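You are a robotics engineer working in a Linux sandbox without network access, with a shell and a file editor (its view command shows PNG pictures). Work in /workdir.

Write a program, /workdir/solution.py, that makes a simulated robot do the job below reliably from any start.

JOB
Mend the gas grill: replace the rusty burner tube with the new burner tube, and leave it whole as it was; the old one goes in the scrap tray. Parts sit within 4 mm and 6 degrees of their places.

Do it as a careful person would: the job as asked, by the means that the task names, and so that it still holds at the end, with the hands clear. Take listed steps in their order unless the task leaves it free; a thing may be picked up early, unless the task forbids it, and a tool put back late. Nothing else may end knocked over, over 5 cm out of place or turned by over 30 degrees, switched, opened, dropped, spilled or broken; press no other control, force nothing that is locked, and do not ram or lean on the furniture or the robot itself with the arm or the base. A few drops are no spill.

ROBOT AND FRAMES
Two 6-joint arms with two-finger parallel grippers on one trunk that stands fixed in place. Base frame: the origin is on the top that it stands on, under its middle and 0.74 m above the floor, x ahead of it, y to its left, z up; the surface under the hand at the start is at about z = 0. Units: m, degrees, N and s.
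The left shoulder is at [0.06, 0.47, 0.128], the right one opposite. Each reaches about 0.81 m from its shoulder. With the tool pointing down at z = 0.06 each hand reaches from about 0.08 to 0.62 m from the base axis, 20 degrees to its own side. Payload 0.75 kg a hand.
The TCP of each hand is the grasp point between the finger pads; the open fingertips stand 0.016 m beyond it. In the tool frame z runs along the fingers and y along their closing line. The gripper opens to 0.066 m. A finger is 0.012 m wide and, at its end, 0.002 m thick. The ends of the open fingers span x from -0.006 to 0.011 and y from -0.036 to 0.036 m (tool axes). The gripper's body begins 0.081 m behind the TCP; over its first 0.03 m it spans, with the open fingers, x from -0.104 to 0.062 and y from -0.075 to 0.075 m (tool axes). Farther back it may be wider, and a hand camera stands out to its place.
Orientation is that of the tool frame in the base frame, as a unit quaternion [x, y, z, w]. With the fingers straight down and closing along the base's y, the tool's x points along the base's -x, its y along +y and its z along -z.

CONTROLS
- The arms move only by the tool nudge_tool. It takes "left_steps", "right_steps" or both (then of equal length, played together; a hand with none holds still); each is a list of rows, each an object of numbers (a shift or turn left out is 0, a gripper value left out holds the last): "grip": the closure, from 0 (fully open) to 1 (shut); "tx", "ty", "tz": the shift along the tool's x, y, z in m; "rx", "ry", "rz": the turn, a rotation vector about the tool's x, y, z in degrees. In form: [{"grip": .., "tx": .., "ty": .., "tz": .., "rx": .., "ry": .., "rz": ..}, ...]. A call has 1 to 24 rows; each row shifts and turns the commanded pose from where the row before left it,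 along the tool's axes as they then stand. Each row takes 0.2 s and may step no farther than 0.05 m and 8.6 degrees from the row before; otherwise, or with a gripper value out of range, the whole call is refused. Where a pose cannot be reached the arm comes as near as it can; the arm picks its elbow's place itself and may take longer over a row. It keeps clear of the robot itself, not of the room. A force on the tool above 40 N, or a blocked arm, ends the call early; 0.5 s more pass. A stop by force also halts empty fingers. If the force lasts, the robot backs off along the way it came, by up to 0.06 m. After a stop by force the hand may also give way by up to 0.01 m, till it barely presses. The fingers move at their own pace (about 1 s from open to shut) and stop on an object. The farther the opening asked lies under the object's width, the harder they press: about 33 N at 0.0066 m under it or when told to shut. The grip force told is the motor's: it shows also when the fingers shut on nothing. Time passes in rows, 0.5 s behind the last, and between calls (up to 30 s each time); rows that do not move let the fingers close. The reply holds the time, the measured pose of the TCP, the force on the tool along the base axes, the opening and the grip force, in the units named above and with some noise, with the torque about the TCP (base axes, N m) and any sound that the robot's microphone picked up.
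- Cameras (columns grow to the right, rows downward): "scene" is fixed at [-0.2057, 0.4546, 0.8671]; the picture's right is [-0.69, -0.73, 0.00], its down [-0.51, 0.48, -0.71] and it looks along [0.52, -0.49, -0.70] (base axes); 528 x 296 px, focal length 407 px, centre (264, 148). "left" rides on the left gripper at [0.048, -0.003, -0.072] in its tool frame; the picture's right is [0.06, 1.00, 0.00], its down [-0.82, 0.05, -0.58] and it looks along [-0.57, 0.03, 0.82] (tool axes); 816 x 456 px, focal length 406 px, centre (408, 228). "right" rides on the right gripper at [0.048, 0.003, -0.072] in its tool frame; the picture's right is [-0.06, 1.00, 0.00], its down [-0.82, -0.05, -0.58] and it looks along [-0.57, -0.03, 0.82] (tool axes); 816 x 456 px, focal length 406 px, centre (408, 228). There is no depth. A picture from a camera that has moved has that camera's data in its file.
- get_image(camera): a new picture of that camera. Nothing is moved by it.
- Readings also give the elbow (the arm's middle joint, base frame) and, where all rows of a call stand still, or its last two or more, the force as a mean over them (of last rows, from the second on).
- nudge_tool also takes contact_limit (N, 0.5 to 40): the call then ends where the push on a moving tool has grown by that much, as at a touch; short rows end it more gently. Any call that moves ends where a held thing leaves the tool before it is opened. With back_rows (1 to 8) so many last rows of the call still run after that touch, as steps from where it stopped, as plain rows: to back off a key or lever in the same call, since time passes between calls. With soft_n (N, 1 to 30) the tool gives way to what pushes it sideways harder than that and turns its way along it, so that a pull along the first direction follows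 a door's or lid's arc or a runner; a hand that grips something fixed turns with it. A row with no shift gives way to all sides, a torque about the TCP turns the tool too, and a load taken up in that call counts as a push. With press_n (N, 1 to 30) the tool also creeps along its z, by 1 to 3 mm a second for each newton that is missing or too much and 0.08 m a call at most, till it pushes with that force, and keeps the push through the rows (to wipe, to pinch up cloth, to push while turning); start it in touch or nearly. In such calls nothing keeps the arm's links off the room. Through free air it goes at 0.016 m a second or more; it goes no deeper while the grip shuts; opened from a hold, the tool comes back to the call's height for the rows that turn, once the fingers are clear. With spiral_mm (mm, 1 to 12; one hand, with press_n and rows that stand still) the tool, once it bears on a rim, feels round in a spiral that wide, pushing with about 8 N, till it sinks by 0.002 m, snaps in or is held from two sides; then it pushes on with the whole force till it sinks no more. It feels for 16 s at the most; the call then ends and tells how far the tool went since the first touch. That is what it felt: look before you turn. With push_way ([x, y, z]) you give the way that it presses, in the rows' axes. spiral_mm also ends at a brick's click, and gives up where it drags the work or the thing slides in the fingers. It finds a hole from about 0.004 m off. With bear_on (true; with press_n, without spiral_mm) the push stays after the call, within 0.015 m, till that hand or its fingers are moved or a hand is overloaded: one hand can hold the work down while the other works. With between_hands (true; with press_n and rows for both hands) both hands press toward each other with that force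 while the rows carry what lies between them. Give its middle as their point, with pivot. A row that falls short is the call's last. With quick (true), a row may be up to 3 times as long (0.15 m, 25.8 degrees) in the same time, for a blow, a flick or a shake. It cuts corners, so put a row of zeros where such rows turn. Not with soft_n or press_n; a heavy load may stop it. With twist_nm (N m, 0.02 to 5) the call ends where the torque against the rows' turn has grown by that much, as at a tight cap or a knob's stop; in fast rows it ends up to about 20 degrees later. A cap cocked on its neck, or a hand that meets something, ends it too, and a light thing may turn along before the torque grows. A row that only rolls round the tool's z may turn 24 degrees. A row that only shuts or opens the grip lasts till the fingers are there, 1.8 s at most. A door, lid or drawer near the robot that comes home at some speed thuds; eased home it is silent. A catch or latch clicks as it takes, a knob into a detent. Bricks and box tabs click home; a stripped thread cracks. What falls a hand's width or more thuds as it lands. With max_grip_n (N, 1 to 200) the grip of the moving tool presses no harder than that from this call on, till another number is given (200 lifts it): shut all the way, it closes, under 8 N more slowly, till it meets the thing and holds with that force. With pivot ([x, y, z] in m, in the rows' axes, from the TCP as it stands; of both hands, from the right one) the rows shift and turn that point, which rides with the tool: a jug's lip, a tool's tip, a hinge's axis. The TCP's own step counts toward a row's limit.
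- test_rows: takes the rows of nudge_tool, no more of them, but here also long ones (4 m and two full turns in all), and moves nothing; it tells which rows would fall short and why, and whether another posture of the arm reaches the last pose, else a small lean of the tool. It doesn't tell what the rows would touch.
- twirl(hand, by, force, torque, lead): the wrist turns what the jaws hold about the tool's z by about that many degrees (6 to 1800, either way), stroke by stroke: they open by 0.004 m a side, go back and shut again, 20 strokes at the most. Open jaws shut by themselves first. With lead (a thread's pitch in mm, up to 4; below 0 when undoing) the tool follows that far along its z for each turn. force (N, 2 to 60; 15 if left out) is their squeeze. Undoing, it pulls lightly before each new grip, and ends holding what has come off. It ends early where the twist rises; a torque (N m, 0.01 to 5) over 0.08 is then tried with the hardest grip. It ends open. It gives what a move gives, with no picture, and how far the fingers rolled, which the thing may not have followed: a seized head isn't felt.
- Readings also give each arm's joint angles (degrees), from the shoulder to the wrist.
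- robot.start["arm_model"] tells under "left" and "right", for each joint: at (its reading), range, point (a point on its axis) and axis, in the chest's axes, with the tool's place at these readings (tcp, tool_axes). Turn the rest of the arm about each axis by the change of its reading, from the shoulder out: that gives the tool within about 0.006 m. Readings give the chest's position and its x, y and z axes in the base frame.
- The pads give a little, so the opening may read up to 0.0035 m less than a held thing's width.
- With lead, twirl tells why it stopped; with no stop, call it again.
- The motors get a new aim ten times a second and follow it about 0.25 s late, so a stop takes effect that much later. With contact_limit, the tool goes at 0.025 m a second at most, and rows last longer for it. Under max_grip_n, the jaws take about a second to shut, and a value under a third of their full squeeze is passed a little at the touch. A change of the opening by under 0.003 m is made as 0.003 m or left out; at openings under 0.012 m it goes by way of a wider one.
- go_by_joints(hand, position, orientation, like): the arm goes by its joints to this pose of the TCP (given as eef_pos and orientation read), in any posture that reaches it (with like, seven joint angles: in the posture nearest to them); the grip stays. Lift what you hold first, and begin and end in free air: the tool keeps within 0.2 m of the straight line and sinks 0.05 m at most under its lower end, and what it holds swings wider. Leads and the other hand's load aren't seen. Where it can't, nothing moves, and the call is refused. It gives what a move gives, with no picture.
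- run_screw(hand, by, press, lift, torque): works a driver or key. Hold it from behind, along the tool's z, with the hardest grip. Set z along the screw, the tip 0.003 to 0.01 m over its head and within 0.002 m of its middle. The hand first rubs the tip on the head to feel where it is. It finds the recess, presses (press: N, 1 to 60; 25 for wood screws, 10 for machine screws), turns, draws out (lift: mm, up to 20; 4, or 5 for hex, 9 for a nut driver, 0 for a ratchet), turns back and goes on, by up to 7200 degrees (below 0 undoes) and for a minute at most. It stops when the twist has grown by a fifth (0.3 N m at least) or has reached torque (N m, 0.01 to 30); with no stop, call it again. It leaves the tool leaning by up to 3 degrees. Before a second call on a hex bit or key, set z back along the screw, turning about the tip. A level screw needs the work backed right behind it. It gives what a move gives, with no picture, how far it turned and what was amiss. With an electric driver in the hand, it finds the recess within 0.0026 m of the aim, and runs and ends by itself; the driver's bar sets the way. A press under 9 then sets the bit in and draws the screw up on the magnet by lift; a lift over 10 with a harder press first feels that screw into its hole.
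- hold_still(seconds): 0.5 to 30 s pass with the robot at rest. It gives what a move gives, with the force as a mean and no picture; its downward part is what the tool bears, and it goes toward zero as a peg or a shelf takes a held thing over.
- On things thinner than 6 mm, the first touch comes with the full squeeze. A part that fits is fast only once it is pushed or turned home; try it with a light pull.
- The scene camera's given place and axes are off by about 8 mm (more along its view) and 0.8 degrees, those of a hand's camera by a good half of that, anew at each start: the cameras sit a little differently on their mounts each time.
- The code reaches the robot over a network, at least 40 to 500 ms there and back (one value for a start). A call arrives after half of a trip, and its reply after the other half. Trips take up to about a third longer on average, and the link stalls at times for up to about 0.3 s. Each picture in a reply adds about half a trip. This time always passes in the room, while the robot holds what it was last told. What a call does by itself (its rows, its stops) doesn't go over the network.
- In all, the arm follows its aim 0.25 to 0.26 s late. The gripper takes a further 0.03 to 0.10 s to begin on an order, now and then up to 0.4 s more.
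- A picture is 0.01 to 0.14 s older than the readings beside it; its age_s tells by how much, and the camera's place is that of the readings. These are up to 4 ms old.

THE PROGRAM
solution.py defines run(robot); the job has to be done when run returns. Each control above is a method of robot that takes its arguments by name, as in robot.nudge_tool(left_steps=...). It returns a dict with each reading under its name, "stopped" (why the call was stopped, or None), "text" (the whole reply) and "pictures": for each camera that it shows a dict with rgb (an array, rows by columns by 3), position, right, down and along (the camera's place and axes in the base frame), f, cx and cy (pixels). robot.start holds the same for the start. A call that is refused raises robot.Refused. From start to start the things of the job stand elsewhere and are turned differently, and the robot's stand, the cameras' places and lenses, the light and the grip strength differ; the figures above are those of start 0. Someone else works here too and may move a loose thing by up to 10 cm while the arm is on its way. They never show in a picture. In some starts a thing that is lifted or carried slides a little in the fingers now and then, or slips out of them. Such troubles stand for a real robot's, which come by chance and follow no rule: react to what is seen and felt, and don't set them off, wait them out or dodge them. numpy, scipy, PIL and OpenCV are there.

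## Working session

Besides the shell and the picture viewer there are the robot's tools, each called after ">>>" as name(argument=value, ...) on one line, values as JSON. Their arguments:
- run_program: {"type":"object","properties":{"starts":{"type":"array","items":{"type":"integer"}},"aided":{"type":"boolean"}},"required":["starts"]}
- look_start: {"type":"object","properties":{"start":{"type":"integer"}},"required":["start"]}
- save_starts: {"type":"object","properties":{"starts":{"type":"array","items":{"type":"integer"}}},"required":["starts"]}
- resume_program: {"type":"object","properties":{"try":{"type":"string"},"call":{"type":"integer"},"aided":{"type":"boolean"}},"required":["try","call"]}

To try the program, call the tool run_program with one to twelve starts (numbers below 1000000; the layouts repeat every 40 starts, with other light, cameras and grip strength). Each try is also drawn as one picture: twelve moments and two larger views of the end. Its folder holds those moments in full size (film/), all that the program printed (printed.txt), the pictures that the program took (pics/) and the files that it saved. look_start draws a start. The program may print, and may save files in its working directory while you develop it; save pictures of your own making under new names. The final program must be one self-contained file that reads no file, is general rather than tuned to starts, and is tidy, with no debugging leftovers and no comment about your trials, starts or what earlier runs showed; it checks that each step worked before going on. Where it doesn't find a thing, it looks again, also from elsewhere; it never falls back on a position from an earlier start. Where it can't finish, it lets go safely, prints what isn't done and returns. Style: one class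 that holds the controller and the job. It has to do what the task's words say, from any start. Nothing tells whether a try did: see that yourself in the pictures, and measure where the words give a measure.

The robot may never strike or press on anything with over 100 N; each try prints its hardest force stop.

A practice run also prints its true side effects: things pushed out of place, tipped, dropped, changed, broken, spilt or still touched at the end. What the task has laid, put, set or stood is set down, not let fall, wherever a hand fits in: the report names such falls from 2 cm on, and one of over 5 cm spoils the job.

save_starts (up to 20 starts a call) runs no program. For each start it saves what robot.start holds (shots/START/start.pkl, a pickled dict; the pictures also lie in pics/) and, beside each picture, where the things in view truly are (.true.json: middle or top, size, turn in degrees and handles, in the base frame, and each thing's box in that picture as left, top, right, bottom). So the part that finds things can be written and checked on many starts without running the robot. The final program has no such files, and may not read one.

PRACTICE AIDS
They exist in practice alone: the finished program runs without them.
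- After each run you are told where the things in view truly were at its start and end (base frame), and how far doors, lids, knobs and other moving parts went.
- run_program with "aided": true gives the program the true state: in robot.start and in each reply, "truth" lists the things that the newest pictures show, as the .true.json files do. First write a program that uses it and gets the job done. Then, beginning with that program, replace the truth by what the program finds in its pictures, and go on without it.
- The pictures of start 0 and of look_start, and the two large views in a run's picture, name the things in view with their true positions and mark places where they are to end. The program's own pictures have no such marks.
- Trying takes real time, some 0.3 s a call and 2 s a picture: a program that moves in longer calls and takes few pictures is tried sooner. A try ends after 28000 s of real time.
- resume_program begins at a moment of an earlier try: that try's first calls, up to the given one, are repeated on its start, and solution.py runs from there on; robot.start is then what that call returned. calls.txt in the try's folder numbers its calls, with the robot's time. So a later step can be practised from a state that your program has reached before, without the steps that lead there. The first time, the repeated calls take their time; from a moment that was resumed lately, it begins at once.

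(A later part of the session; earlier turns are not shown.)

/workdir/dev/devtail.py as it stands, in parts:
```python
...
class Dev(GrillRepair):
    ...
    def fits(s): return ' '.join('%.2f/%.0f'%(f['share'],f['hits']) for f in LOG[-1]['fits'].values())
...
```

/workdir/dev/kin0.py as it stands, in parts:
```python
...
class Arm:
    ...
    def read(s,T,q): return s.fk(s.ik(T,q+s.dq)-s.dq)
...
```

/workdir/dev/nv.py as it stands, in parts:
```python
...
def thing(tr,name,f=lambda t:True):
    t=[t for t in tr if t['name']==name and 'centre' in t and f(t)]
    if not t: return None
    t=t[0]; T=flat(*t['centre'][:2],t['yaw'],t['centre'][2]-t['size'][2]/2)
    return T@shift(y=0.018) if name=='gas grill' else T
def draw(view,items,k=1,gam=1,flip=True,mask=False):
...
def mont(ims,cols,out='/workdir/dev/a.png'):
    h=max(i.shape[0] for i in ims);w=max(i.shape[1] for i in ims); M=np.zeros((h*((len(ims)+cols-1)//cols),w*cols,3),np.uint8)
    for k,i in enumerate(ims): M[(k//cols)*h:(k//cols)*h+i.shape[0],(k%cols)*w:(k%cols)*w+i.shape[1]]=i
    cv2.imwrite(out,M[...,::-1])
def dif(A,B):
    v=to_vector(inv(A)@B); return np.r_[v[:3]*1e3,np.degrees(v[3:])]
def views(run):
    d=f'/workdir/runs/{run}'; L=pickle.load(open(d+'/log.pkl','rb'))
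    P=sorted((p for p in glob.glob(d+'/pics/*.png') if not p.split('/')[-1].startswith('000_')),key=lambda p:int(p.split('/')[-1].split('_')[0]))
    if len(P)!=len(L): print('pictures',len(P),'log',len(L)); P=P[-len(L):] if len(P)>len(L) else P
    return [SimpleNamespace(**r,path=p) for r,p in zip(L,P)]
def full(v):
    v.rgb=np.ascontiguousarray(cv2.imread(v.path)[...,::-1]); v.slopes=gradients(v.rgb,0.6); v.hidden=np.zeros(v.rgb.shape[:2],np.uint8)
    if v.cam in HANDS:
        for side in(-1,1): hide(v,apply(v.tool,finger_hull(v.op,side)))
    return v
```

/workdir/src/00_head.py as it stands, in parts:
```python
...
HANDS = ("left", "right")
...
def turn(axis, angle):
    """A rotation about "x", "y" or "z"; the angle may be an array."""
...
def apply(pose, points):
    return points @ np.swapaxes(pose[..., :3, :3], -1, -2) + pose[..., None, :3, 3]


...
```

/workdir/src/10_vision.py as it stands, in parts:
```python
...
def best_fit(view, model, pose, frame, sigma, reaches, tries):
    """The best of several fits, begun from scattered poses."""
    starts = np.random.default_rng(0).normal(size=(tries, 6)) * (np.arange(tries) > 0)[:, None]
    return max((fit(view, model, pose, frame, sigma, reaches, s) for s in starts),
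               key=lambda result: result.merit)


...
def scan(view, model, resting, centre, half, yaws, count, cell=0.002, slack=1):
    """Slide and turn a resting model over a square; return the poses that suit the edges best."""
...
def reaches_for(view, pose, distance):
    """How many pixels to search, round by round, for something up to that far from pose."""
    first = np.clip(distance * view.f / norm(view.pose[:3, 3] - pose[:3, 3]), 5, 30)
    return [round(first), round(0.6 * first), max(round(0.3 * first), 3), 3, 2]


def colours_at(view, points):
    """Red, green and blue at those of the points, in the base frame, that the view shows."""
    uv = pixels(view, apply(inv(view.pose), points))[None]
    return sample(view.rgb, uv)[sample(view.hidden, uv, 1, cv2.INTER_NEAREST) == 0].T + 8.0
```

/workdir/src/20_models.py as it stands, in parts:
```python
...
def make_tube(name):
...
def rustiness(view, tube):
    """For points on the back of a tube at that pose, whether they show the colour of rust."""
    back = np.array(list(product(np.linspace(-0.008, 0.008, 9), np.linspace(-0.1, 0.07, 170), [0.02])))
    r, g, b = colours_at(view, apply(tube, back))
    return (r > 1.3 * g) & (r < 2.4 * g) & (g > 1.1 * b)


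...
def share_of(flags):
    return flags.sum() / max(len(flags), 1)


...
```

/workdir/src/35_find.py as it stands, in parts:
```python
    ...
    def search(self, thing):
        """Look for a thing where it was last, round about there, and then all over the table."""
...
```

```bash
cd /workdir; for s in 34; do echo == $s; grep -v '^\.\.\.' runs/018_start$s/printed.txt | cut -c1-220 | awk '/PLAN rusty/{f=1} f' | head -50; done
```

```text
== 34
[119 v30] PLAN rusty tube tray -> table left 8.8 (+90 p15 r0 y-8) (0.135 -0.025 0.000 yaw 120 tilt 0.0)
[119 v30] lies_at rusty tube table False
[119 v30] PLAN rusty tube table -> table left 8.8 (+90 p15 r-7 y-8) (0.120 -0.010 0.000 yaw 135 tilt 0.0)
[123 v31] recognise rusty tube True 0.88/163 (0.337 0.142 0.046 yaw -120 tilt 0.5) [ 0.4 -1.6 -0.4 -0.5  0.1 -0. ] TRUE err [ 0.7 -0.9  0.6] yaw 0 tilt 0
[128 v32]   settle 2 [ 0.4  0.7 -1.2] 0.29
[134 v32]   settle 6 [-1.1 -0.4  1.4] 1.21
[136 v33]  in hand 0.85/166 op 0.0215 slide [ 0.7  1.1 -0.6  0.2  0.1 -0.2] at [ 0.8 -0.4 -1.4 -0.2  0.2 -0.1] F [-0.4 -1.1 10.8] TRUE err [ 1.5 -0.8 -0.4] yaw 0 tilt 0
[139 v33]   settle 1 [ 0.2  1.  -0.1] 0.27
[140 v34]  in hand 0.86/165 op 0.0213 slide [ 0.2 -0.3  0.1 -0.3 -0.1 -0.8] at [ -0.9  -5.6 101.4  -0.4  -0.1  -0.5] F [ 0.7  0.4 -3.2] TRUE err [ 0.3 -1.7  0. ] yaw 1 tilt 1
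[144 v35]  in hand 0.89/174 op 0.0213 slide [-0.1  0.4 -0.3  0.2  0.4 -0.2] at (0.123 -0.006 0.144 yaw 135 tilt 1.1) F [-0.4  4.2 -2.1] TRUE err [-0.5 -0.  -1.4] yaw -0 tilt 1
[147 v36]  in hand 0.90/175 op 0.0210 slide [-0.  -0.3  0.2 -0.   0.1 -0.1] at (0.118 -0.006 0.014 yaw 135 tilt 0.5) F [ 0.5 -0.9  0.2] TRUE err [ 0.1  0.6 -1.6] yaw -0 tilt 0
[149 v36]   touch miss [0.2 0.3 1.5] F [-0.4  0.6  3.9]
[150 v36]   touch miss [ 0.4 -1.1  0. ] F [ 0.9 -5.5 -2.2]
[155 v37] recognise rusty tube True 0.93/139 (0.120 -0.008 -0.001 yaw 135 tilt 0.6) [ 1.3 -0.6  0.6 -0.9 -0.  -0.4] TRUE err [-0.4  0.5 -0.8] yaw -0 tilt 0
[155 v37] lies_at rusty tube table True
[155 v37] lies_at new tube seat False
[155 v37] PLAN new tube seat -> seat left 2.3 (+90 p15 r7 y-0) (0.337 0.141 0.045 yaw -120 tilt 0.2)
[158 v38] recognise new tube True 0.95/138 (0.195 -0.078 -0.001 yaw 99 tilt 0.5) [3.2 3.  0.4 0.6 0.3 0.6] TRUE err [-0.1  1.3 -1.1] yaw 0 tilt 0
[163 v39]   settle 2 [ 0.3 -0.6  2.1] 0.25
[165 v39]   settle 2 [0.4 0.6 0.6] 0.34
[167 v40]  in hand 0.90/159 op 0.0210 slide [ 0.1 -0.4  0.3  0.   0.4  1.2] at (0.194 -0.075 -0.002 yaw 101 tilt 0.5) F [ 0.3 -1.1  0.7] TRUE err [ 0.1  1.7 -2.1] yaw -0 tilt 0
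[171 v40]   settle 1 [-0.5  0.1 -1. ] 0.44
[172 v41]  in hand 0.89/157 op 0.0210 slide [-0.1 -0.   0.   0.   0.3  0.1] at (0.197 -0.074 0.147 yaw 101 tilt 9.2) F [ 1.5 -7.6 -0.7] TRUE err [-0.4  0.6 -1.8] yaw 0 tilt 8
[176 v42]  in hand 0.86/150 op 0.0210 slide [ 0.8  0.2 -0.7  0.3 -4.   0.3] at [ -0.   -6.4 101.5   0.1  -4.6   0.4] F [-1.9  2.5 -2.4] TRUE err [ 0.5 -1.1 -0.9] yaw 1 tilt 6
[176 v42]  grill_stays True 0.86/150 0.68/62 [-0.1  0.2 -1.8 -0.1  0.2  0.1]
[179 v42]   settle 3 [ 0.4 -0.5  0.2] 0.17
[181 v43]  in hand 0.87/150 op 0.0210 slide [ 0.2  0.4 -0.2  0.3 -0.9  0.1] at [ 0.4  0.  31.3  0.6 -0.6  0.2] F [ 0.1 -0.1  0.4] TRUE err [ 1.3 -1.1 -1.1] yaw 0 tilt 1
[184 v43]   settle 3 [ 0.4 -0.3  0.3] 0.40
[185 v43]   touch miss [ 1.9 -2.5 11.7] F [-4.8  8.1 20.9]
[186 v44]  in hand 0.86/148 op 0.0208 slide [ 0.1  0.1  0.   0.6 -0.4  0.4] at [ 1.6  2.6  8.6  1.9 -1.   0.1] F [-4.8  8.1 20.9] TRUE err [ 1.7 -1.2 -0.8] yaw 0 tilt 2
[188 v44]   touch miss [ 2.2 -2.9 12.8] F [ 0.7 -1.7  6. ]
[189 v45]  in hand 0.86/147 op 0.0208 slide [ 0.4 -0.2  0.1  0.8 -1.6 -0.1] at [ 2.3  3.   8.5  2.4 -2.4  0.2] F [ 0.7 -1.7  6. ] TRUE err [ 1.7 -1.6 -0.9] yaw 0 tilt 3
[192 v46]  in hand 0.86/145 op 0.0208 slide [-0.1  0.  -0.   0.   0.2  0.1] at [ 1.8  2.7 38.3  2.4 -2.2  0.4] F [-0.7  0.1 -4.1] TRUE err [ 0.7 -1.2 -1.2] yaw 0 tilt 3
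[194 v46]   settle 2 [-0.  -0.5  0.5] 0.15
[195 v46]   touch miss [ 0.4 -1.  13.1] F [-7.7 11.3 21.2]
[196 v47]  in hand 0.87/148 op 0.0208 slide [ 0.1  0.   0.1  0.4 -0.3  0.1] at [ 1.1  2.5  9.8  1.1 -0.9  0.1] F [-7.7 11.3 21.2] TRUE err [ 1.  -0.8 -0.6] yaw 0 tilt 1
[198 v47]   touch miss [ 2.  -2.4 14.4] F [-1.2  2.7 11.3]
[199 v48]  in hand 0.87/148 op 0.0208 slide [ 0.1 -0.1  0.1  0.5 -0.4  0.1] at [ 1.7  2.7 10.4  1.9 -1.2  0.7] F [-1.2  2.7 11.3] TRUE err [ 0.7 -1.2 -1.1] yaw 1 tilt 2
[202 v49]  in hand 0.88/149 op 0.0208 slide [-0.1  0.  -0.   0.   0.3  0.1] at [ 1.5  2.6 40.9  2.  -0.9  0.8] F [ 0.6 -0.4 -3.2] TRUE err [ 0.7 -1.2 -1.5] yaw 1 tilt 2
[208 v49]   settle 6 [ 0.1 -0.2  0.7] 0.14
[209 v49]   touch miss [ 1.7 -2.7 13.4] F [-2.3  6.6 19. ]
[210 v50]  in hand 0.88/149 op 0.0208 slide [ 0.2  0.1 -0.   0.3 -0.5  0.2] at [ 1.8  0.7 10.2  1.6 -1.2 -0.7] F [-2.3  6.6 19. ] TRUE err [ 1.  -1.3 -1.2] yaw 0 tilt 2
[212 v50]   touch miss [ 0.6 -4.6 14.2] F [-0.4 -1.2  9.2]
[213 v51]  in hand 0.88/149 op 0.0208 slide [ 0.2 -0.  -0.   0.2 -0.7 -0.5] at [ 4.7  2.7  9.8  1.9 -2.  -0.5] F [-0.4 -1.2  9.2] TRUE err [ 1.4 -1.6 -0.6] yaw 1 tilt 2
[216 v52]  in hand 0.87/148 op 0.0208 slide [-0.1  0.1 -0.1  0.   0.3  0. ] at [ 3.8  2.6 40.5  1.8 -1.7 -0.4] F [-0.2 -0.6 -3.5] TRUE err [ 0.7 -1.  -0.9] yaw 1 tilt 2
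[221 v52]   settle 5 [-0.1 -0.3  1.7] 0.32
[222 v52]   touch miss [ 1.5 -3.1 14.3] F [-3.8  6.7 21. ]
[223 v53]  in hand 0.89/150 op 0.0208 slide [ 0.  -0.   0.   0.1 -0.1  0. ] at [ 4.   2.7 10.8  1.5 -0.6 -0.6] F [-3.8  6.7 21. ] TRUE err [ 1.6 -1.4 -0.6] yaw 1 tilt 1
[225 v53]   touch miss [ 0.  -5.5 14.2] F [ 1.6 -4.6  9.4]
[226 v54]  in hand 0.88/149 op 0.0208 slide [ 0.1 -0.2 -0.  -0.4 -0.5 -0.7] at [ 5.6  2.8 10.   1.8 -1.9 -0.4] F [ 1.6 -4.6  9.4] TRUE err [ 1.  -1.5 -1.4] yaw 1 tilt 3
```

```bash
cd /workdir; ls runs/018_start18/film runs/018_start34/film; python - <<'E'
import re,glob
for f in sorted(glob.glob('/workdir/runs/01*_start*/printed.txt')):
    L=open(f).read().split('\n')
    for i,l in enumerate(L):
        m=re.search(r'PLAN (rusty|new) tube (\w+) -> (\w+) (\w+) [\d.]+ (\(.*?\))',l)
        if not m or 'PLAN' in L[i+1] or 'PLAN' in L[i+2]: continue
        blk=[]
        for k in L[i+1:]:
            if 'PLAN' in k: break
            blk.append(k)
        if m[1]=='rusty' and any('recognise rusty tube True' in k and re.search(r' 0\.04\d yaw',k) for k in blk[:2]):
            s=[k for k in blk if 'settle' in k]
            h=[k for k in blk if 'in hand' in k]
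            print(f.split('/')[-2],'take',m[4],m[5],s[1].split(']',1)[1] if len(s)>1 else '', re.search(r'F \[.*?\]',h[0])[0] if h else '')
        if m[1]=='new' and m[3]=='seat':
            t=[k for k in blk if 'touch miss' in k]
            print(f.split('/')[-2],'   PUT',m[4],m[5],len(t),t[0].split(']',1)[1] if t else '')
E
```

```text
runs/018_start18/film:
00_0s.png
01_25s.png
02_48s.png
03_76s.png
04_102s.png
05_133s.png
06_185s.png
07_231s.png
08_294s.png
09_368s.png
10_454s.png
11_551s.png

runs/018_start34/film:
00_0s.png
01_49s.png
02_91s.png
03_149s.png
04_239s.png
05_369s.png
06_512s.png
07_709s.png
08_880s.png
09_1089s.png
10_1274s.png
11_1490s.png
016_start3 take right (+90 p7 r0 y0)    settle 3 [0.3 0.8 1.1] 0.06 F [0.9 1.4 0.4]
017_start13 take left (+90 p15 r-7 y-0)    settle 6 [ 0.1 -0.8  2.1] 0.31 F [ 0.1 -2.2  4.7]
017_start13    PUT left (+90 p15 r-7 y-0) 10    touch miss [-3.3 -9.9 14.6] F [-12.3   7.   17.9]
017_start3 take right (+90 p7 r0 y0)    settle 1 [-0.1 -0.4  0.5] 0.29 F [-0.4  0.4  4.7]
017_start3    PUT right (-90 p0 r7 y0) 2    touch miss [-0.5  0.4  4.4] F [-0.9 -1.1 10.2]
018_start0 take right (-90 p7 r-7 y0)    settle 3 [-0.7  0.6  1.2] 0.32 F [-2.1 -4.4  4.5]
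018_start0    PUT right (-90 p0 r0 y-8) 2    touch miss [0.7 0.  2.9] F [ 0.6  0.7 10. ]
018_start1 take right (+90 p7 r7 y-8)    settle 2 [-0.6  0.1  0.4] 0.09 F [1.8 6.6 0.6]
018_start1    PUT right (+90 p7 r7 y-8) 10    touch miss [ 0.2  0.4 11.7] F [-2.1 -3.6 16.7]
018_start1    PUT right (+90 p7 r7 y-8) 1    touch miss [0.1 0.1 1.5] F [ 1.9  0.8 -0.7]
018_start1    PUT right (+90 p7 r7 y-8) 2    touch miss [0.7 0.6 3.6] F [ 1.9  6.  -0.4]
018_start10 take left (+90 p15 r0 y0)    settle 1 [-0.2 -0.7 -0.2] 0.26 F [-0.6  0.4  2.4]
018_start10    PUT left (+90 p15 r0 y0) 2    touch miss [1.  0.3 2.4] F [-1.   1.6  5. ]
018_start13 take left (+90 p15 r-7 y-0)    settle 6 [ 1.1 -0.2  2.6] 0.74 F [-4.7  4.6 11.5]
018_start13    PUT left (+90 p15 r-7 y-0) 3    touch miss [ 1.  -0.6  5.3] F [-4.   2.3 11.9]
018_start18 take right (+90 p15 r7 y-0)    settle 6 [-0.1  1.2  5.9] 1.20 
018_start18 take right (+90 p15 r7 y-0)    settle 6 [0.6 0.1 4.6] 0.47 
018_start18 take right (+90 p15 r7 y-0)    settle 6 [0.  0.9 5. ] 0.51 
018_start18 take right (+90 p15 r7 y-0)    settle 6 [0.9 0.6 5. ] 0.75 
018_start18 take right (+90 p15 r7 y-0)    settle 6 [1.4 0.4 4.8] 0.72 
018_start18 take right (+90 p15 r7 y-0)    settle 6 [0.5 0.1 4.3] 0.43 
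018_start18 take right (+90 p15 r7 y-0)    settle 6 [-1.   0.4  4.2] 0.53 
018_start18 take right (+90 p15 r7 y-0)    settle 6 [-1.3  1.4  4.5] 1.38 
018_start18 take right (+90 p15 r7 y-0)    settle 6 [-0.8  1.   5.3] 0.63 
018_start18 take right (+90 p15 r7 y-0)    settle 6 [-0.5  0.8  4.9] 0.58 
018_start2 take left (+90 p15 r7 y-0)    settle 6 [ 0.9 -1.8  3.4] 1.60 F [ 3.2 -3.4 13. ]
018_start21 take left (-90 p7 r7 y0)    settle 1 [-0.7 -0.4  0.7] 0.30 F [ 1.9 -2.1  2.7]
018_start21    PUT left (-90 p0 r7 y8) 2    touch miss [2.4 0.1 3.1] F [-0.8  2.9  8.8]
018_start29 take right (+90 p0 r0 y0)    settle 2 [ 0.2  0.9 -0.2] 0.23 F [0.1 0.1 1.3]
018_start32 take left (+90 p0 r0 y0)    settle 1 [0.4 0.4 0.2] 0.11 F [-0.7  1.2  5.2]
018_start32    PUT left (+90 p15 r-7 y-0) 2    touch miss [-0.1 -1.2  4.9] F [-5.7  4.  17.9]
018_start34 take left (+90 p15 r-7 y-8)    settle 6 [-1.1 -0.4  1.4] 1.21 F [-0.4 -1.1 10.8]
018_start34    PUT left (+90 p15 r7 y-0) 10    touch miss [ 1.9 -2.5 11.7] F [-4.8  8.1 20.9]
018_start34    PUT left (+90 p15 r-7 y-0) 3    touch miss [ 1.3 -1.1  5.7] F [-2.6  2.3 11.8]
018_start7 take left (+90 p15 r-7 y-0)    settle 6 [ 1.6 -1.7  3.9] 0.81 
018_start7 take left (+90 p15 r7 y-0)    settle 6 [ 1.3 -1.3  3.2] 0.89 F [ 4.8 -3.3 10.7]
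018_start7    PUT left (+90 p15 r0 y0) 2    touch miss [0.5 0.5 2.7] F [-4.3  2.5  8.7]
```

```bash
cd /workdir/dev; cat bm2.py; python bm2.py 018_start18 018_start34 018_start32 018_start13 018_start7 018_start2
```

```text
from nv import *
ims=[]
for run in sys.argv[1:]:
    d=glob.glob(f'/workdir/runs/{run}*')[0]; s=pickle.load(open(d+'/state.pkl','rb')); V=views(run)
    acc=np.zeros(MAP_SHAPE+(3,),np.uint8); best=np.full(MAP_SHAPE,9.)
    x, y = np.meshgrid(*(np.linspace(c - MAP_HALF, c + MAP_HALF, MAP_SHAPE[0]) for c in MAP_CENTRE)); W=[]
    for v in V[3:17]:
        if v.cam not in HANDS: continue
        full(v); W.append(v); rgb,sh=top_view(v,MAP_CENTRE,MAP_HALF,0,MAP_CELL); dd=np.hypot(x-v.pose[0,3],y-v.pose[1,3]); m=sh&(dd<best); acc[m]=rgb[m]; best[m]=dd[m]
    bare=bare_table(W,ROBOT_BOXES+[(s['grill'],b) for b in GRILL_BOXES]+[(s['tray'],(0.06,0.14,0.028)),(s['new'],(0.014,0.11,0.026))])
    b=acc.copy(); b[~bare]=b[~bare]//2+np.array([100,0,0],np.uint8)
    for im in (acc,b): ims.append(cv2.resize(np.ascontiguousarray(im.transpose(1,0,2)[::-1,::-1][40:260]),None,fx=1.2,fy=1.2))
mont(ims,4)
```

View /workdir/dev/a.png

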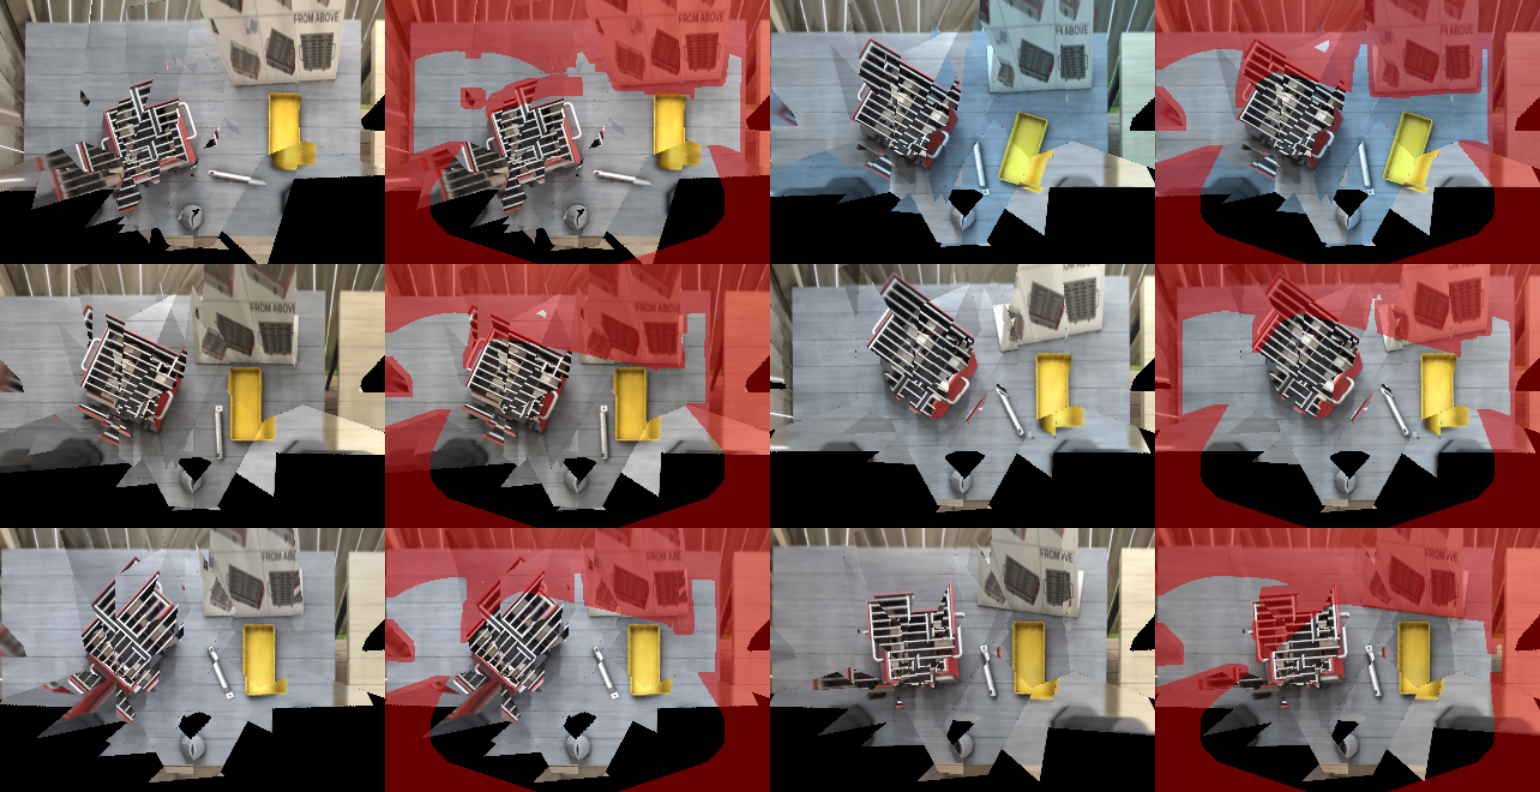

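```bash
cd /workdir; grep -n '!' runs/018_start29/printed.txt | cut -c1-500; grep -h 'heard' runs/01*/printed.txt | cut -c1-300 | head; grep -v '^\.\.\.' runs/018_start34/printed.txt | cut -c1-200 | awk '/PLAN rusty tube tray/{n++} n>=2' | grep -v 'in hand\|settle' | head -40
```

```text
41:   ! 137 nudge_tool stopped in row 13 (right hand): the held thing left the tool; the commanded pose is now the measured one ['stopped in row 13 (right hand): the held thing left the tool; the commanded pose is now the measured one']
   ! 84 nudge_tool None ['heard: thud']
[298 v69] PLAN rusty tube tray -> tray right 3.6 (+90 p28 r-6 y-0) (0.272 -0.257 0.005 yaw -107 tilt 0.7)
[305 v70] recognise rusty tube True 0.83/77 (0.121 -0.011 -0.001 yaw 135 tilt 0.7) [-3.2  0.9 -0.1 -0.2  0.  -0.2] TRUE err [ 1.2 -2.5 -0.9] yaw -0 tilt 0
[310 v71]   touch miss [-0.1 -0.1  0.1] F [-1.5 -3.4 -0.6]
[313 v71] lies_at rusty tube tray False
[313 v71] PLAN rusty tube tray -> tray right 3.7 (+90 p15 r-15 y-1) (0.272 -0.257 0.005 yaw -107 tilt 0.7)
[315 v72] recognise rusty tube False 0.87/113   
[319 v73] recognise rusty tube False 0.71/202   
[322 v74] recognise rusty tube False 0.76/215   
[325 v75] recognise rusty tube False 0.77/219   
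[328 v76] recognise rusty tube False 0.91/46   
[331 v77] recognise rusty tube False 0.66/118   
[334 v78] recognise rusty tube False 0.38/80   
[337 v79] recognise rusty tube False 0.00/0   
[342 v80] recognise rusty tube False 0.00/0   
[345 v81] recognise rusty tube True 0.76/131 (0.121 -0.010 -0.001 yaw 135 tilt 0.2) [ 1.1 -0.5  0.3  0.6  0.1  0.2] TRUE err [ 0.8 -1.2 -0.6] yaw -0 tilt 0
[345 v81] lies_at rusty tube tray False
[345 v81] PLAN rusty tube tray -> tray right 3.7 (+90 p15 r-15 y-1) (0.272 -0.257 0.005 yaw -107 tilt 0.7)
[351 v82] recognise rusty tube False 0.89/121   
[355 v83] recognise rusty tube False 0.72/204   
[358 v84] recognise rusty tube False 0.74/209   
[361 v85] recognise rusty tube False 0.76/216   
[364 v86] recognise rusty tube False 0.90/50   
[367 v87] recognise rusty tube False 0.70/121   
[370 v88] recognise rusty tube False 0.31/64   
[373 v89] recognise rusty tube False 0.00/0   
[378 v90] recognise rusty tube False 0.00/0   
[381 v91] recognise rusty tube True 0.80/129 (0.121 -0.010 -0.000 yaw 135 tilt 0.6) [ 0.  -0.3  0.2 -0.1  0.5  0. ] TRUE err [ 0.9 -0.9 -0.4] yaw -0 tilt 0
[381 v91] lies_at rusty tube tray False
[381 v91] PLAN rusty tube tray -> tray right 3.8 (+90 p15 r-15 y-1) (0.272 -0.257 0.005 yaw -107 tilt 0.7)
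[387 v92] recognise rusty tube False 0.85/119   
[391 v93] recognise rusty tube False 0.70/200   
[394 v94] recognise rusty tube False 0.72/206   
[397 v95] recognise rusty tube False 0.75/212   
[400 v96] recognise rusty tube False 0.88/41   
[403 v97] recognise rusty tube False 0.67/123   
[406 v98] recognise rusty tube False 0.37/78   
[409 v99] recognise rusty tube False 0.00/0   
[414 v100] recognise rusty tube False 0.00/0   
[417 v101] recognise rusty tube True 0.77/129 (0.121 -0.009 -0.000 yaw 135 tilt 0.7) [ 0.2 -0.5  0.4 -0.   0.1  0.1] TRUE err [ 1.1 -0.3 -0. ] yaw -0 tilt 0
[417 v101] lies_at rusty tube tray False
```

```bash
cd /workdir; for s in 1 13; do echo == $s; grep -v '^\.\.\.' runs/018_start$s/printed.txt | cut -c1-200 | awk '/PLAN new tube seat -> seat/{f=1} /lies_at new tube seat True/{f=0} f' | grep -v 'settle' | head -42; done
```

```text
== 1
[157 v38] PLAN new tube seat -> seat right 4.9 (+90 p7 r7 y-8) (0.261 0.108 0.045 yaw -81 tilt 0.1)
[161 v39] recognise new tube True 0.94/163 (0.192 -0.114 0.000 yaw -96 tilt 0.5) [ 0.7  1.3  0.8 -0.  -0.9 -0.2] TRUE err [-0.6  3.1  0.4] yaw 0 tilt 0
[169 v41]  in hand 0.89/162 op 0.0211 slide [ 0.1  0.1  1.2 -0.2  0.   0.3] at (0.192 -0.114 0.000 yaw -96 tilt 0.4) F [-1.1 -0.9  4.2] TRUE err [-1.5  2.7  0.1] yaw 0 tilt 0
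[173 v42]  in hand 0.88/157 op 0.0207 slide [ 0.8  0.3 -0.   0.3 -4.   0.3] at (0.189 -0.115 0.145 yaw -96 tilt 4.1) F [-0.8 -2.4 -2. ] TRUE err [-0.6  2.3 -0.2] yaw 0 tilt 5
[176 v43]  in hand 0.90/160 op 0.0207 slide [ 0.2 -0.3  0.2 -0.1 -0.5  0. ] at [ -2.8  -2.3 116.7   7.2  12.8   1. ] F [-0.4 -5.  -3.1] TRUE err [-2.   3.2  0.6] yaw 1 tilt 14
[176 v43]  grill_stays True 0.90/160 0.72/100 [ 0.3  1.3 -0.7  0.2  0.1  0. ]
[181 v44]  in hand 0.88/158 op 0.0207 slide [-0.1  0.3 -0.2  0.3  0.   0. ] at [ 0.4  0.7 29.   0.  -0.   0. ] F [-1.6 -5.2 -1.5] TRUE err [-1.5  3.7  0.4] yaw 0 tilt 0
[184 v44]   touch miss [ 0.2  0.4 11.7] F [-2.1 -3.6 16.7]
[185 v45]  in hand 0.86/153 op 0.0207 slide [-0.1  0.3 -0.2  0.2  0.  -0. ] at [-0.4  0.3  8.7  0.5  0.4 -0.4] F [-2.1 -3.6 16.7] TRUE err [-1.1  4.3  0. ] yaw 1 tilt 0
[187 v45]   touch miss [ 0.4  0.1 12.5] F [ -3.9 -12.8  10.5]
[188 v46]  in hand 0.86/153 op 0.0207 slide [ 0.4 -0.4 -0.3 -1.4 -1.1 -0.6] at [ 0.5 -0.1  8.4 -1.  -0.6 -0.7] F [ -3.9 -12.8  10.5] TRUE err [-1.1  3.6 -0.2] yaw 0 tilt 2
[191 v47]  in hand 0.89/159 op 0.0207 slide [ 0.  -0.2  0.1 -0.1 -0.1  0.2] at [-0.3  0.2 40.4 -1.1 -0.9 -0.4] F [-0.2 -1.1 -3.2] TRUE err [-0.9  3.5 -0.3] yaw 1 tilt 2
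[196 v47]   touch miss [-0.1 -0.4 13.7] F [-1.8 -6.  16. ]
[197 v48]  in hand 0.87/155 op 0.0207 slide [ 0.1  0.1 -0.1  0.1 -0.4  0. ] at [ 0.5  1.9 10.8  0.7  0.1 -0.2] F [-1.8 -6.  16. ] TRUE err [-1.4  3.7  0.2] yaw 1 tilt 1
[199 v48]   touch miss [ 1.3 -1.4 14.7] F [ -4.2 -14.    9.4]
[200 v49]  in hand 0.87/155 op 0.0207 slide [-0. -0.  0.  0.  0.  0.] at [ 1.5  1.  11.1  0.6  0.5 -0. ] F [ -4.2 -14.    9.4] TRUE err [-1.2  3.5  0.4] yaw 0 tilt 1
[203 v50]  in hand 0.89/159 op 0.0207 slide [-0.  -0.1  0.1 -0.1  0.2  0.1] at [ 2.6  0.1 39.8  0.4  0.6  0. ] F [ 0.1  1.5 -3.4] TRUE err [-0.8  4.2  0.1] yaw 0 tilt 1
[209 v50]   touch miss [ 0.9  0.2 14.1] F [-2.9 -3.4 17. ]
[210 v51]  in hand 0.88/156 op 0.0207 slide [-0.  -0.   0.1  0.2 -0.   0.1] at [-0.3 -1.4 11.2  0.7  0.5 -0.2] F [-2.9 -3.4 17. ] TRUE err [-1.8  3.9  0.5] yaw 1 tilt 1
[212 v51]   touch miss [-0.5  0.3 15.9] F [ -3.9 -12.4  12.1]
[213 v52]  in hand 0.89/158 op 0.0207 slide [-0.  -0.1  0.1 -0.   0.1  0.1] at [-0.6 -0.8 11.9  0.8  1.1  0.2] F [ -3.9 -12.4  12.1] TRUE err [-1.2  3.1  0.3] yaw 0 tilt 1
[216 v53]  in hand 0.90/160 op 0.0207 slide [ 0.1  0.1 -0.   0.  -0.2  0. ] at [-0.3 -0.3 42.1  0.7  0.8  0.1] F [ 1.4  1.1 -3.5] TRUE err [-0.7  4.  -0.5] yaw 0 tilt 1
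[219 v53]   touch miss [-0.3  0.8 14.2] F [-3.3 -5.1 18. ]
[220 v54]  in hand 0.88/155 op 0.0207 slide [ 0.1  0.1 -0.1  0.2 -0.3 -0. ] at [ 1.1 -0.2 11.2  0.5  0.5 -0.4] F [-3.3 -5.1 18. ] TRUE err [-1.4  3.7  0.6] yaw 1 tilt 1
[222 v54]   touch miss [ 1.7  0.1 15.8] F [ -4.  -13.9  14. ]
[223 v55]  in hand 0.86/152 op 0.0207 slide [ 0.  -0.1  0.1  0.  -0.1  0. ] at [ 0.   1.1 11.9  0.3  0.7 -0.4] F [ -4.  -13.9  14. ] TRUE err [-1.2  3.9  0.2] yaw 1 tilt 1
[226 v56]  in hand 0.90/158 op 0.0207 slide [-0.1 -0.   0.  -0.   0.2  0.1] at [-0.7  1.6 43.6  0.2  1.  -0.6] F [-0.2  0.8 -3.5] TRUE err [-0.8  3.7 -0.1] yaw 0 tilt 1
[230 v56]   touch miss [ 1.   0.7 15. ] F [-1.2 -4.4 17.9]
[231 v57]  in hand 0.86/153 op 0.0207 slide [ 0.  -0.   0.1  0.1 -0.1 -0. ] at [-2.9  0.8 12.2  0.4  0.6 -0.7] F [-1.2 -4.4 17.9] TRUE err [-1.   3.8  0.6] yaw 0 tilt 1
[233 v57]   touch miss [-0.3 -0.1 15.5] F [ -3.7 -13.3  14.2]
[234 v58]  in hand 0.87/154 op 0.0207 slide [-0.1  0.2 -0.1  0.1  0.2  0. ] at [-0.1 -0.3 11.4  0.7  0.7  0.2] F [ -3.7 -13.3  14.2] TRUE err [-0.7  3.8 -0.3] yaw 0 tilt 1
[236 v58] fit_in False
[237 v58] PLAN new tube table -> table right 1.0 (+90 p7 r7 y-8) (0.330 -0.430 0.000 yaw 75 tilt 0.0)
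[240 v59]  in hand 0.90/160 op 0.0207 slide [-0.  -0.2  0.1 -0.3  0.1  0.1] at (0.331 -0.430 0.144 yaw 75 tilt 1.8) F [ 3.9  0.3 -0.5] TRUE err [-1.1  3.7 -0.3] yaw 1 tilt 2
[243 v60]  in hand 0.87/154 op 0.0207 slide [ 0.2 -0.3  0.2 -0.1 -0.4  0. ] at (0.334 -0.430 0.012 yaw 75 tilt 0.5) F [-0.1  0.1 -0.2] TRUE err [-0.9  3.1  0.1] yaw 1 tilt 0
[245 v60]   touch miss [1.6 0.  3.2] F [-3.9  0.2 16.3]
[246 v60]   touch miss [ 0.1 -0.   0.1] F [-3.2 -1.1  3.4]
[250 v61] recognise new tube True 0.95/165 (0.332 -0.430 0.000 yaw 75 tilt 0.4) [-0.4 -0.1  0.4  0.1  0.3  0.1] TRUE err [-1.4  3.7  0.5] yaw 1 tilt 0
[250 v61] lies_at new tube seat False
[250 v61] PLAN new tube seat -> seat right 7.0 (+90 p7 r7 y-8) (0.261 0.108 0.045 yaw -81 tilt 0.1)
[253 v62] recognise new tube True 0.96/166 (0.332 -0.431 0.001 yaw 75 tilt 0.4) [-0.3  0.1  0.2 -0.  -0.  -0. ] TRUE err [-1.5  3.5  0.7] yaw 1 tilt 0
[263 v64]  in hand 0.88/160 op 0.0209 slide [ 0.5  0.8  0.1  0.3 -0.4  0.2] at (0.332 -0.431 0.000 yaw 75 tilt 0.3) F [-1.3 -0.5  2.2] TRUE err [-1.3  2.5  0.4] yaw 0 tilt 0
== 13
[226 v52] PLAN new tube seat -> seat left 1.5 (+90 p15 r-7 y-0) (0.415 0.068 0.045 yaw -126 tilt 0.2)
[232 v53] recognise new tube True 0.94/142 (0.194 -0.071 0.003 yaw -164 tilt 0.5) [0.8 2.5 2.4 0.  0.2 0.3] TRUE err [2.5 4.8 3.2] yaw 1 tilt 0
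[241 v55]  in hand 0.86/151 op 0.0211 slide [-0.3  0.4  0.3  0.1 -0.1 -0.3] at (0.193 -0.073 0.002 yaw -165 tilt 0.5) F [0.4 1.9 5.9] TRUE err [1.7 4.3 2.2] yaw 0 tilt 0
[245 v56]  in hand 0.87/153 op 0.0211 slide [-0.   0.1 -0.1  0.1  0.2 -0.1] at (0.191 -0.068 0.144 yaw -165 tilt 0.4) F [ 0.6 -5.  -1.1] TRUE err [2.8 4.7 2.6] yaw 1 tilt 0
[248 v57]  in hand 0.86/150 op 0.0211 slide [ 0.   0.1 -0.   0.1 -0.  -0.2] at [ 0.5 -6.8 97.5 -0.4 -0.9 -0.2] F [-2.7  2.8 -2.2] TRUE err [0.1 6.7 1. ] yaw 1 tilt 1
[248 v57]  grill_stays True 0.86/150 0.85/21 [ 0.3  0.9 -1.  -0.1  0.2 -0. ]
[254 v58]  in hand 0.85/149 op 0.0208 slide [ 0.   0.3 -0.2  0.3 -0.  -0.1] at [ 1.9 -0.5 30.4  0.2 -0.1 -0.5] F [ 0.6 -0.5  0.5] TRUE err [1.1 7.  0.9] yaw 1 tilt 0
[260 v58]   touch miss [ 1.  -0.6  5.3] F [-4.   2.3 11.9]
[261 v59]  in hand 0.86/151 op 0.0208 slide [-0.  -0.1  0.1  0.   0.  -0.1] at [ 0.2  0.8  2.6  0.4 -0.1  0.4] F [-4.   2.3 11.9] TRUE err [0.9 6.6 0. ] yaw 0 tilt 1
[263 v59]   touch miss [ 0.3 -2.2  4.8] F [ 6.2 -9.6 -0.2]
[264 v60]  in hand 0.83/147 op 0.0208 slide [-0.5 -0.2 -0.2 -0.9  1.9  0.2] at [ 1.3  1.2  0.7  0.1  2.3 -0. ] F [ 6.2 -9.6 -0.2] TRUE err [0.3 7.  0.2] yaw 1 tilt 2
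[264 v60] fit_in True
[266 v60]   touch miss [-0.  -0.   0.1] F [ 4.3 -6.1 -2.9]
[270 v61] recognise new tube True 0.74/117 (0.416 0.068 0.045 yaw -126 tilt 0.3) [-1.1 -0.3 -0.8 -0.2 -2.2 -0. ] TRUE err [1.1 7.5 0.4] yaw 1 tilt 0
```

```bash
cd /workdir/dev; cat > c1.py <<'E'
from nv import *
import os
for d in sorted(glob.glob('/workdir/runs/018_*')):
    run=os.path.basename(d); V=views(run); out={}
    for i,v in enumerate(V):
        f=v.fits.get(284)
        if f is None or f['share']<0.65 or v.cam not in HANDS: continue
        c=(f['pose']@[0,0,0.013,1])[:3]
        ts=[t for t in v.truth if 'burner' in t['name'] and 'centre' in t and norm(c-t['centre'])<0.025]
        if not ts: continue
        k=(ts[0]['name'][:5],v.cam)
        if len(out.get(k,[]))>=6: continue
        full(v)
        back = np.array(list(product(np.linspace(-0.008, 0.008, 9), np.linspace(-0.1, 0.07, 170), [0.02])))
        r,g,b=colours_at(v,apply(f['pose'],back))
        out.setdefault(k,[]).append((np.median(r/g),np.median(g/b),np.median(r/b),share_of(rustiness(v,f['pose']))))
    for k,a in out.items():
        a=np.array(a); print(run,k,'r/g %.2f-%.2f g/b %.2f-%.2f r/b %.2f-%.2f share %.2f-%.2f'%tuple(np.c_[a.min(0),a.max(0)].ravel()))
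E
python c1.py
```

```text
018_start0 ('burne', 'right') r/g 1.05-1.12 g/b 1.02-1.11 r/b 1.08-1.25 share 0.00-0.00
018_start0 ('rusty', 'right') r/g 1.62-1.64 g/b 1.29-1.31 r/b 2.09-2.16 share 0.85-0.87
018_start1 ('burne', 'right') r/g 1.00-1.01 g/b 1.00-1.02 r/b 1.00-1.03 share 0.00-0.00
018_start1 ('rusty', 'right') r/g 1.53-1.59 g/b 1.26-1.31 r/b 1.93-2.10 share 0.80-0.83
018_start10 ('burne', 'right') r/g 1.00-1.01 g/b 1.00-1.00 r/b 1.00-1.02 share 0.00-0.00
018_start10 ('rusty', 'left') r/g 1.51-1.59 g/b 1.24-1.29 r/b 1.89-2.06 share 0.78-0.80
018_start10 ('burne', 'left') r/g 1.00-1.03 g/b 1.00-1.02 r/b 1.00-1.05 share 0.00-0.00
018_start10 ('rusty', 'right') r/g 1.52-1.57 g/b 1.24-1.27 r/b 1.89-2.00 share 0.80-0.88
018_start13 ('rusty', 'left') r/g 1.43-1.52 g/b 1.22-1.26 r/b 1.76-1.92 share 0.76-0.79
018_start13 ('rusty', 'right') r/g 1.48-1.53 g/b 1.23-1.26 r/b 1.84-1.93 share 0.82-0.91
018_start13 ('burne', 'right') r/g 0.98-1.00 g/b 0.99-1.00 r/b 0.97-1.00 share 0.00-0.00
018_start13 ('burne', 'left') r/g 0.96-1.00 g/b 0.97-1.00 r/b 0.93-1.00 share 0.00-0.00
018_start18 ('burne', 'right') r/g 1.01-1.01 g/b 1.00-1.00 r/b 1.01-1.01 share 0.00-0.00
018_start18 ('rusty', 'right') r/g 1.59-1.68 g/b 1.31-1.36 r/b 2.10-2.28 share 0.82-0.90
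018_start2 ('burne', 'right') r/g 0.99-0.99 g/b 0.98-0.98 r/b 0.97-0.97 share 0.00-0.00
018_start2 ('rusty', 'left') r/g 1.57-1.65 g/b 1.27-1.33 r/b 1.99-2.20 share 0.78-0.82
018_start2 ('rusty', 'right') r/g 1.37-1.57 g/b 1.12-1.29 r/b 1.53-2.04 share 0.52-0.87
018_start21 ('burne', 'right') r/g 0.94-0.95 g/b 0.98-0.98 r/b 0.92-0.93 share 0.00-0.00
018_start21 ('rusty', 'left') r/g 1.59-1.62 g/b 1.27-1.30 r/b 2.02-2.09 share 0.83-0.86
018_start21 ('burne', 'left') r/g 1.00-1.04 g/b 1.00-1.00 r/b 1.00-1.04 share 0.00-0.00
018_start21 ('rusty', 'right') r/g 1.43-1.46 g/b 1.21-1.23 r/b 1.73-1.80 share 0.79-0.83
018_start29 ('burne', 'right') r/g 0.98-0.98 g/b 0.98-0.99 r/b 0.97-0.97 share 0.00-0.00
018_start29 ('rusty', 'right') r/g 1.50-1.51 g/b 1.25-1.29 r/b 1.88-1.96 share 0.78-0.81
018_start32 ('burne', 'right') r/g 1.03-1.06 g/b 1.04-1.08 r/b 1.07-1.14 share 0.00-0.00
018_start32 ('rusty', 'left') r/g 1.55-1.57 g/b 1.29-1.33 r/b 2.02-2.09 share 0.80-0.84
018_start32 ('rusty', 'right') r/g 1.58-1.62 g/b 1.31-1.35 r/b 2.07-2.19 share 0.81-0.84
018_start32 ('burne', 'left') r/g 1.00-1.03 g/b 1.00-1.04 r/b 1.00-1.07 share 0.00-0.00
018_start34 ('rusty', 'left') r/g 1.43-1.49 g/b 1.21-1.25 r/b 1.74-1.86 share 0.76-0.79
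018_start34 ('burne', 'left') r/g 0.96-1.00 g/b 0.98-1.00 r/b 0.94-1.00 share 0.00-0.00
018_start34 ('rusty', 'right') r/g 1.26-1.30 g/b 1.11-1.19 r/b 1.39-1.54 share 0.20-0.55
018_start7 ('burne', 'right') r/g 1.00-1.01 g/b 0.98-1.00 r/b 0.97-1.02 share 0.00-0.00
018_start7 ('rusty', 'left') r/g 1.49-1.55 g/b 1.20-1.25 r/b 1.80-1.94 share 0.73-0.79
018_start7 ('burne', 'left') r/g 1.00-1.02 g/b 1.00-1.01 r/b 1.00-1.02 share 0.00-0.00
018_start7 ('rusty', 'right') r/g 1.50-1.53 g/b 1.21-1.24 r/b 1.82-1.89 share 0.80-0.87
```

```bash
cd /workdir/dev; cat > c2.py <<'E'
from nv import *
import os
for d in sorted(glob.glob('/workdir/runs/018_*')):
    run=os.path.basename(d); V=views(run); out={}
    for i,v in list(enumerate(V))[:40:2]+[(1,V[1])]:
        if v.cam not in HANDS: continue
        full(v); m=cv2.erode(v.hidden,np.ones((25,25)))>0
        r,g,b=v.rgb[m].T+8.
        R,G,B=v.rgb[v.hidden==0].T+8.
        out.setdefault(v.cam,[]).append((np.median(r/g),np.median(g/b),np.median(R/G),np.median(G/B)))
    for k,a in out.items():
        a=np.array(a); print(run,k,'fingers r/g %.2f-%.2f g/b %.2f-%.2f  rest r/g %.2f-%.2f g/b %.2f-%.2f'%tuple(np.c_[a.min(0),a.max(0)].ravel()))
E
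python c2.py
```

```text
018_start0 left fingers r/g 1.02-1.06 g/b 1.02-1.07  rest r/g 0.98-1.07 g/b 0.99-1.04
018_start0 right fingers r/g 1.07-1.15 g/b 1.01-1.14  rest r/g 1.05-1.28 g/b 1.02-1.50
018_start1 left fingers r/g 1.03-1.07 g/b 1.03-1.09  rest r/g 0.99-1.09 g/b 1.00-1.07
018_start1 right fingers r/g 1.00-1.07 g/b 1.00-1.08  rest r/g 0.99-1.22 g/b 0.99-1.77
018_start10 left fingers r/g 1.02-1.10 g/b 0.98-1.04  rest r/g 0.99-1.08 g/b 0.97-1.04
018_start10 right fingers r/g 1.02-1.05 g/b 1.00-1.05  rest r/g 1.01-1.06 g/b 0.99-1.07
018_start13 left fingers r/g 0.97-1.05 g/b 0.96-1.02  rest r/g 0.94-1.03 g/b 0.95-1.00
018_start13 right fingers r/g 1.00-1.01 g/b 0.99-1.03  rest r/g 0.97-1.04 g/b 0.97-1.01
018_start18 left fingers r/g 1.00-1.07 g/b 0.99-1.06  rest r/g 0.98-1.06 g/b 0.98-1.05
018_start18 right fingers r/g 1.04-1.08 g/b 1.00-1.06  rest r/g 1.01-1.10 g/b 1.00-1.07
018_start2 left fingers r/g 1.03-1.08 g/b 0.99-1.05  rest r/g 1.01-1.11 g/b 0.99-1.08
018_start2 right fingers r/g 1.02-1.05 g/b 1.00-1.05  rest r/g 0.99-1.05 g/b 0.97-1.02
018_start21 left fingers r/g 1.04-1.09 g/b 1.00-1.08  rest r/g 1.02-1.11 g/b 0.99-1.09
018_start21 right fingers r/g 0.95-0.96 g/b 0.97-1.00  rest r/g 0.93-1.00 g/b 0.96-1.00
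018_start29 left fingers r/g 1.09-1.10 g/b 1.07-1.10  rest r/g 1.03-1.11 g/b 1.02-1.12
018_start29 right fingers r/g 0.97-1.04 g/b 0.97-1.03  rest r/g 0.96-1.02 g/b 0.97-1.06
018_start32 left fingers r/g 1.03-1.08 g/b 1.02-1.07  rest r/g 1.00-1.08 g/b 1.00-1.08
018_start32 right fingers r/g 1.04-1.06 g/b 1.04-1.08  rest r/g 1.03-1.08 g/b 1.02-1.14
018_start34 left fingers r/g 0.95-1.00 g/b 0.95-1.02  rest r/g 0.93-1.01 g/b 0.95-1.00
018_start34 right fingers r/g 0.81-0.82 g/b 0.87-0.91  rest r/g 0.80-0.85 g/b 0.86-0.95
018_start7 left fingers r/g 0.99-1.05 g/b 0.95-1.02  rest r/g 0.98-1.05 g/b 0.95-1.00
018_start7 right fingers r/g 1.00-1.02 g/b 0.97-1.02  rest r/g 0.97-1.03 g/b 0.96-1.02
018_start9 left fingers r/g 1.02-1.05 g/b 1.05-1.10  rest r/g 0.99-1.05 g/b 1.01-1.07
018_start9 right fingers r/g 1.02-1.05 g/b 1.03-1.10  rest r/g 1.02-1.07 g/b 1.05-1.13
```

```bash
cd /workdir/dev; cat > r1.py <<'E'
from nv import *
V=views('018_start9'); th=make_tube('t'); ims=[]
for i in (11,12,17,18,21,22):
    v=full(V[i]); T=thing(v.truth,'burner tube',lambda t:t['centre'][2]<0.03)
    if T is None: print(i,'not in view'); continue
    best=max((best_fit(v,th.edges,T@turn('z',a),T,(0.006,0.006,0.003,1.5,2,1.5),reaches_for(v,T,0.015),10) for a in (0,180)),key=lambda r:r.merit)
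    t=time.time(); P=scan(v,th.edges[::2],np.eye(4),T[:3,3]+(0.03,0.03,0),0.2,np.arange(0,360,2.5),30)
    rank=[k for k,p in enumerate(P) if abs(dif(best.pose,p)[0])<6 and abs(dif(best.pose,p)[1])<20 and abs(dif(best.pose,p)[5])<6]
    print(i,'%.2f/%.0f'%(best.share,best.hits),dif(T,best.pose),'rank',rank,time.time()-t)
    ims.append(draw(v,[(th.edges,best.pose,(0,255,0))]+[(th.edges[::6],p,(255,0,255)) for p in P[:4]],1.1))
mont(ims,2)
E
python r1.py
```

```text
11 0.76/162 [-2.3   1.4  -0.5   0.    0.37 -0.09] rank [8] 0.7710208892822266
12 0.81/151 [-1.71  2.25  0.69 -0.22  0.45  0.13] rank [0] 0.7413923740386963
17 0.81/160 [-2.29  1.11  0.87 -0.61  0.29  0.13] rank [15, 22] 0.7365469932556152
18 0.79/152 [-1.88  1.06 -0.54  0.01  0.37 -0.14] rank [] 0.7651858329772949
21 0.00/0 [ 0.  0.  0.  0.  0. -0.] rank [] 0.681706428527832
22 0.18/37 [-1.83 -4.14  0.53 -0.58 -0.64  0.72] rank [] 0.6496851444244385
```

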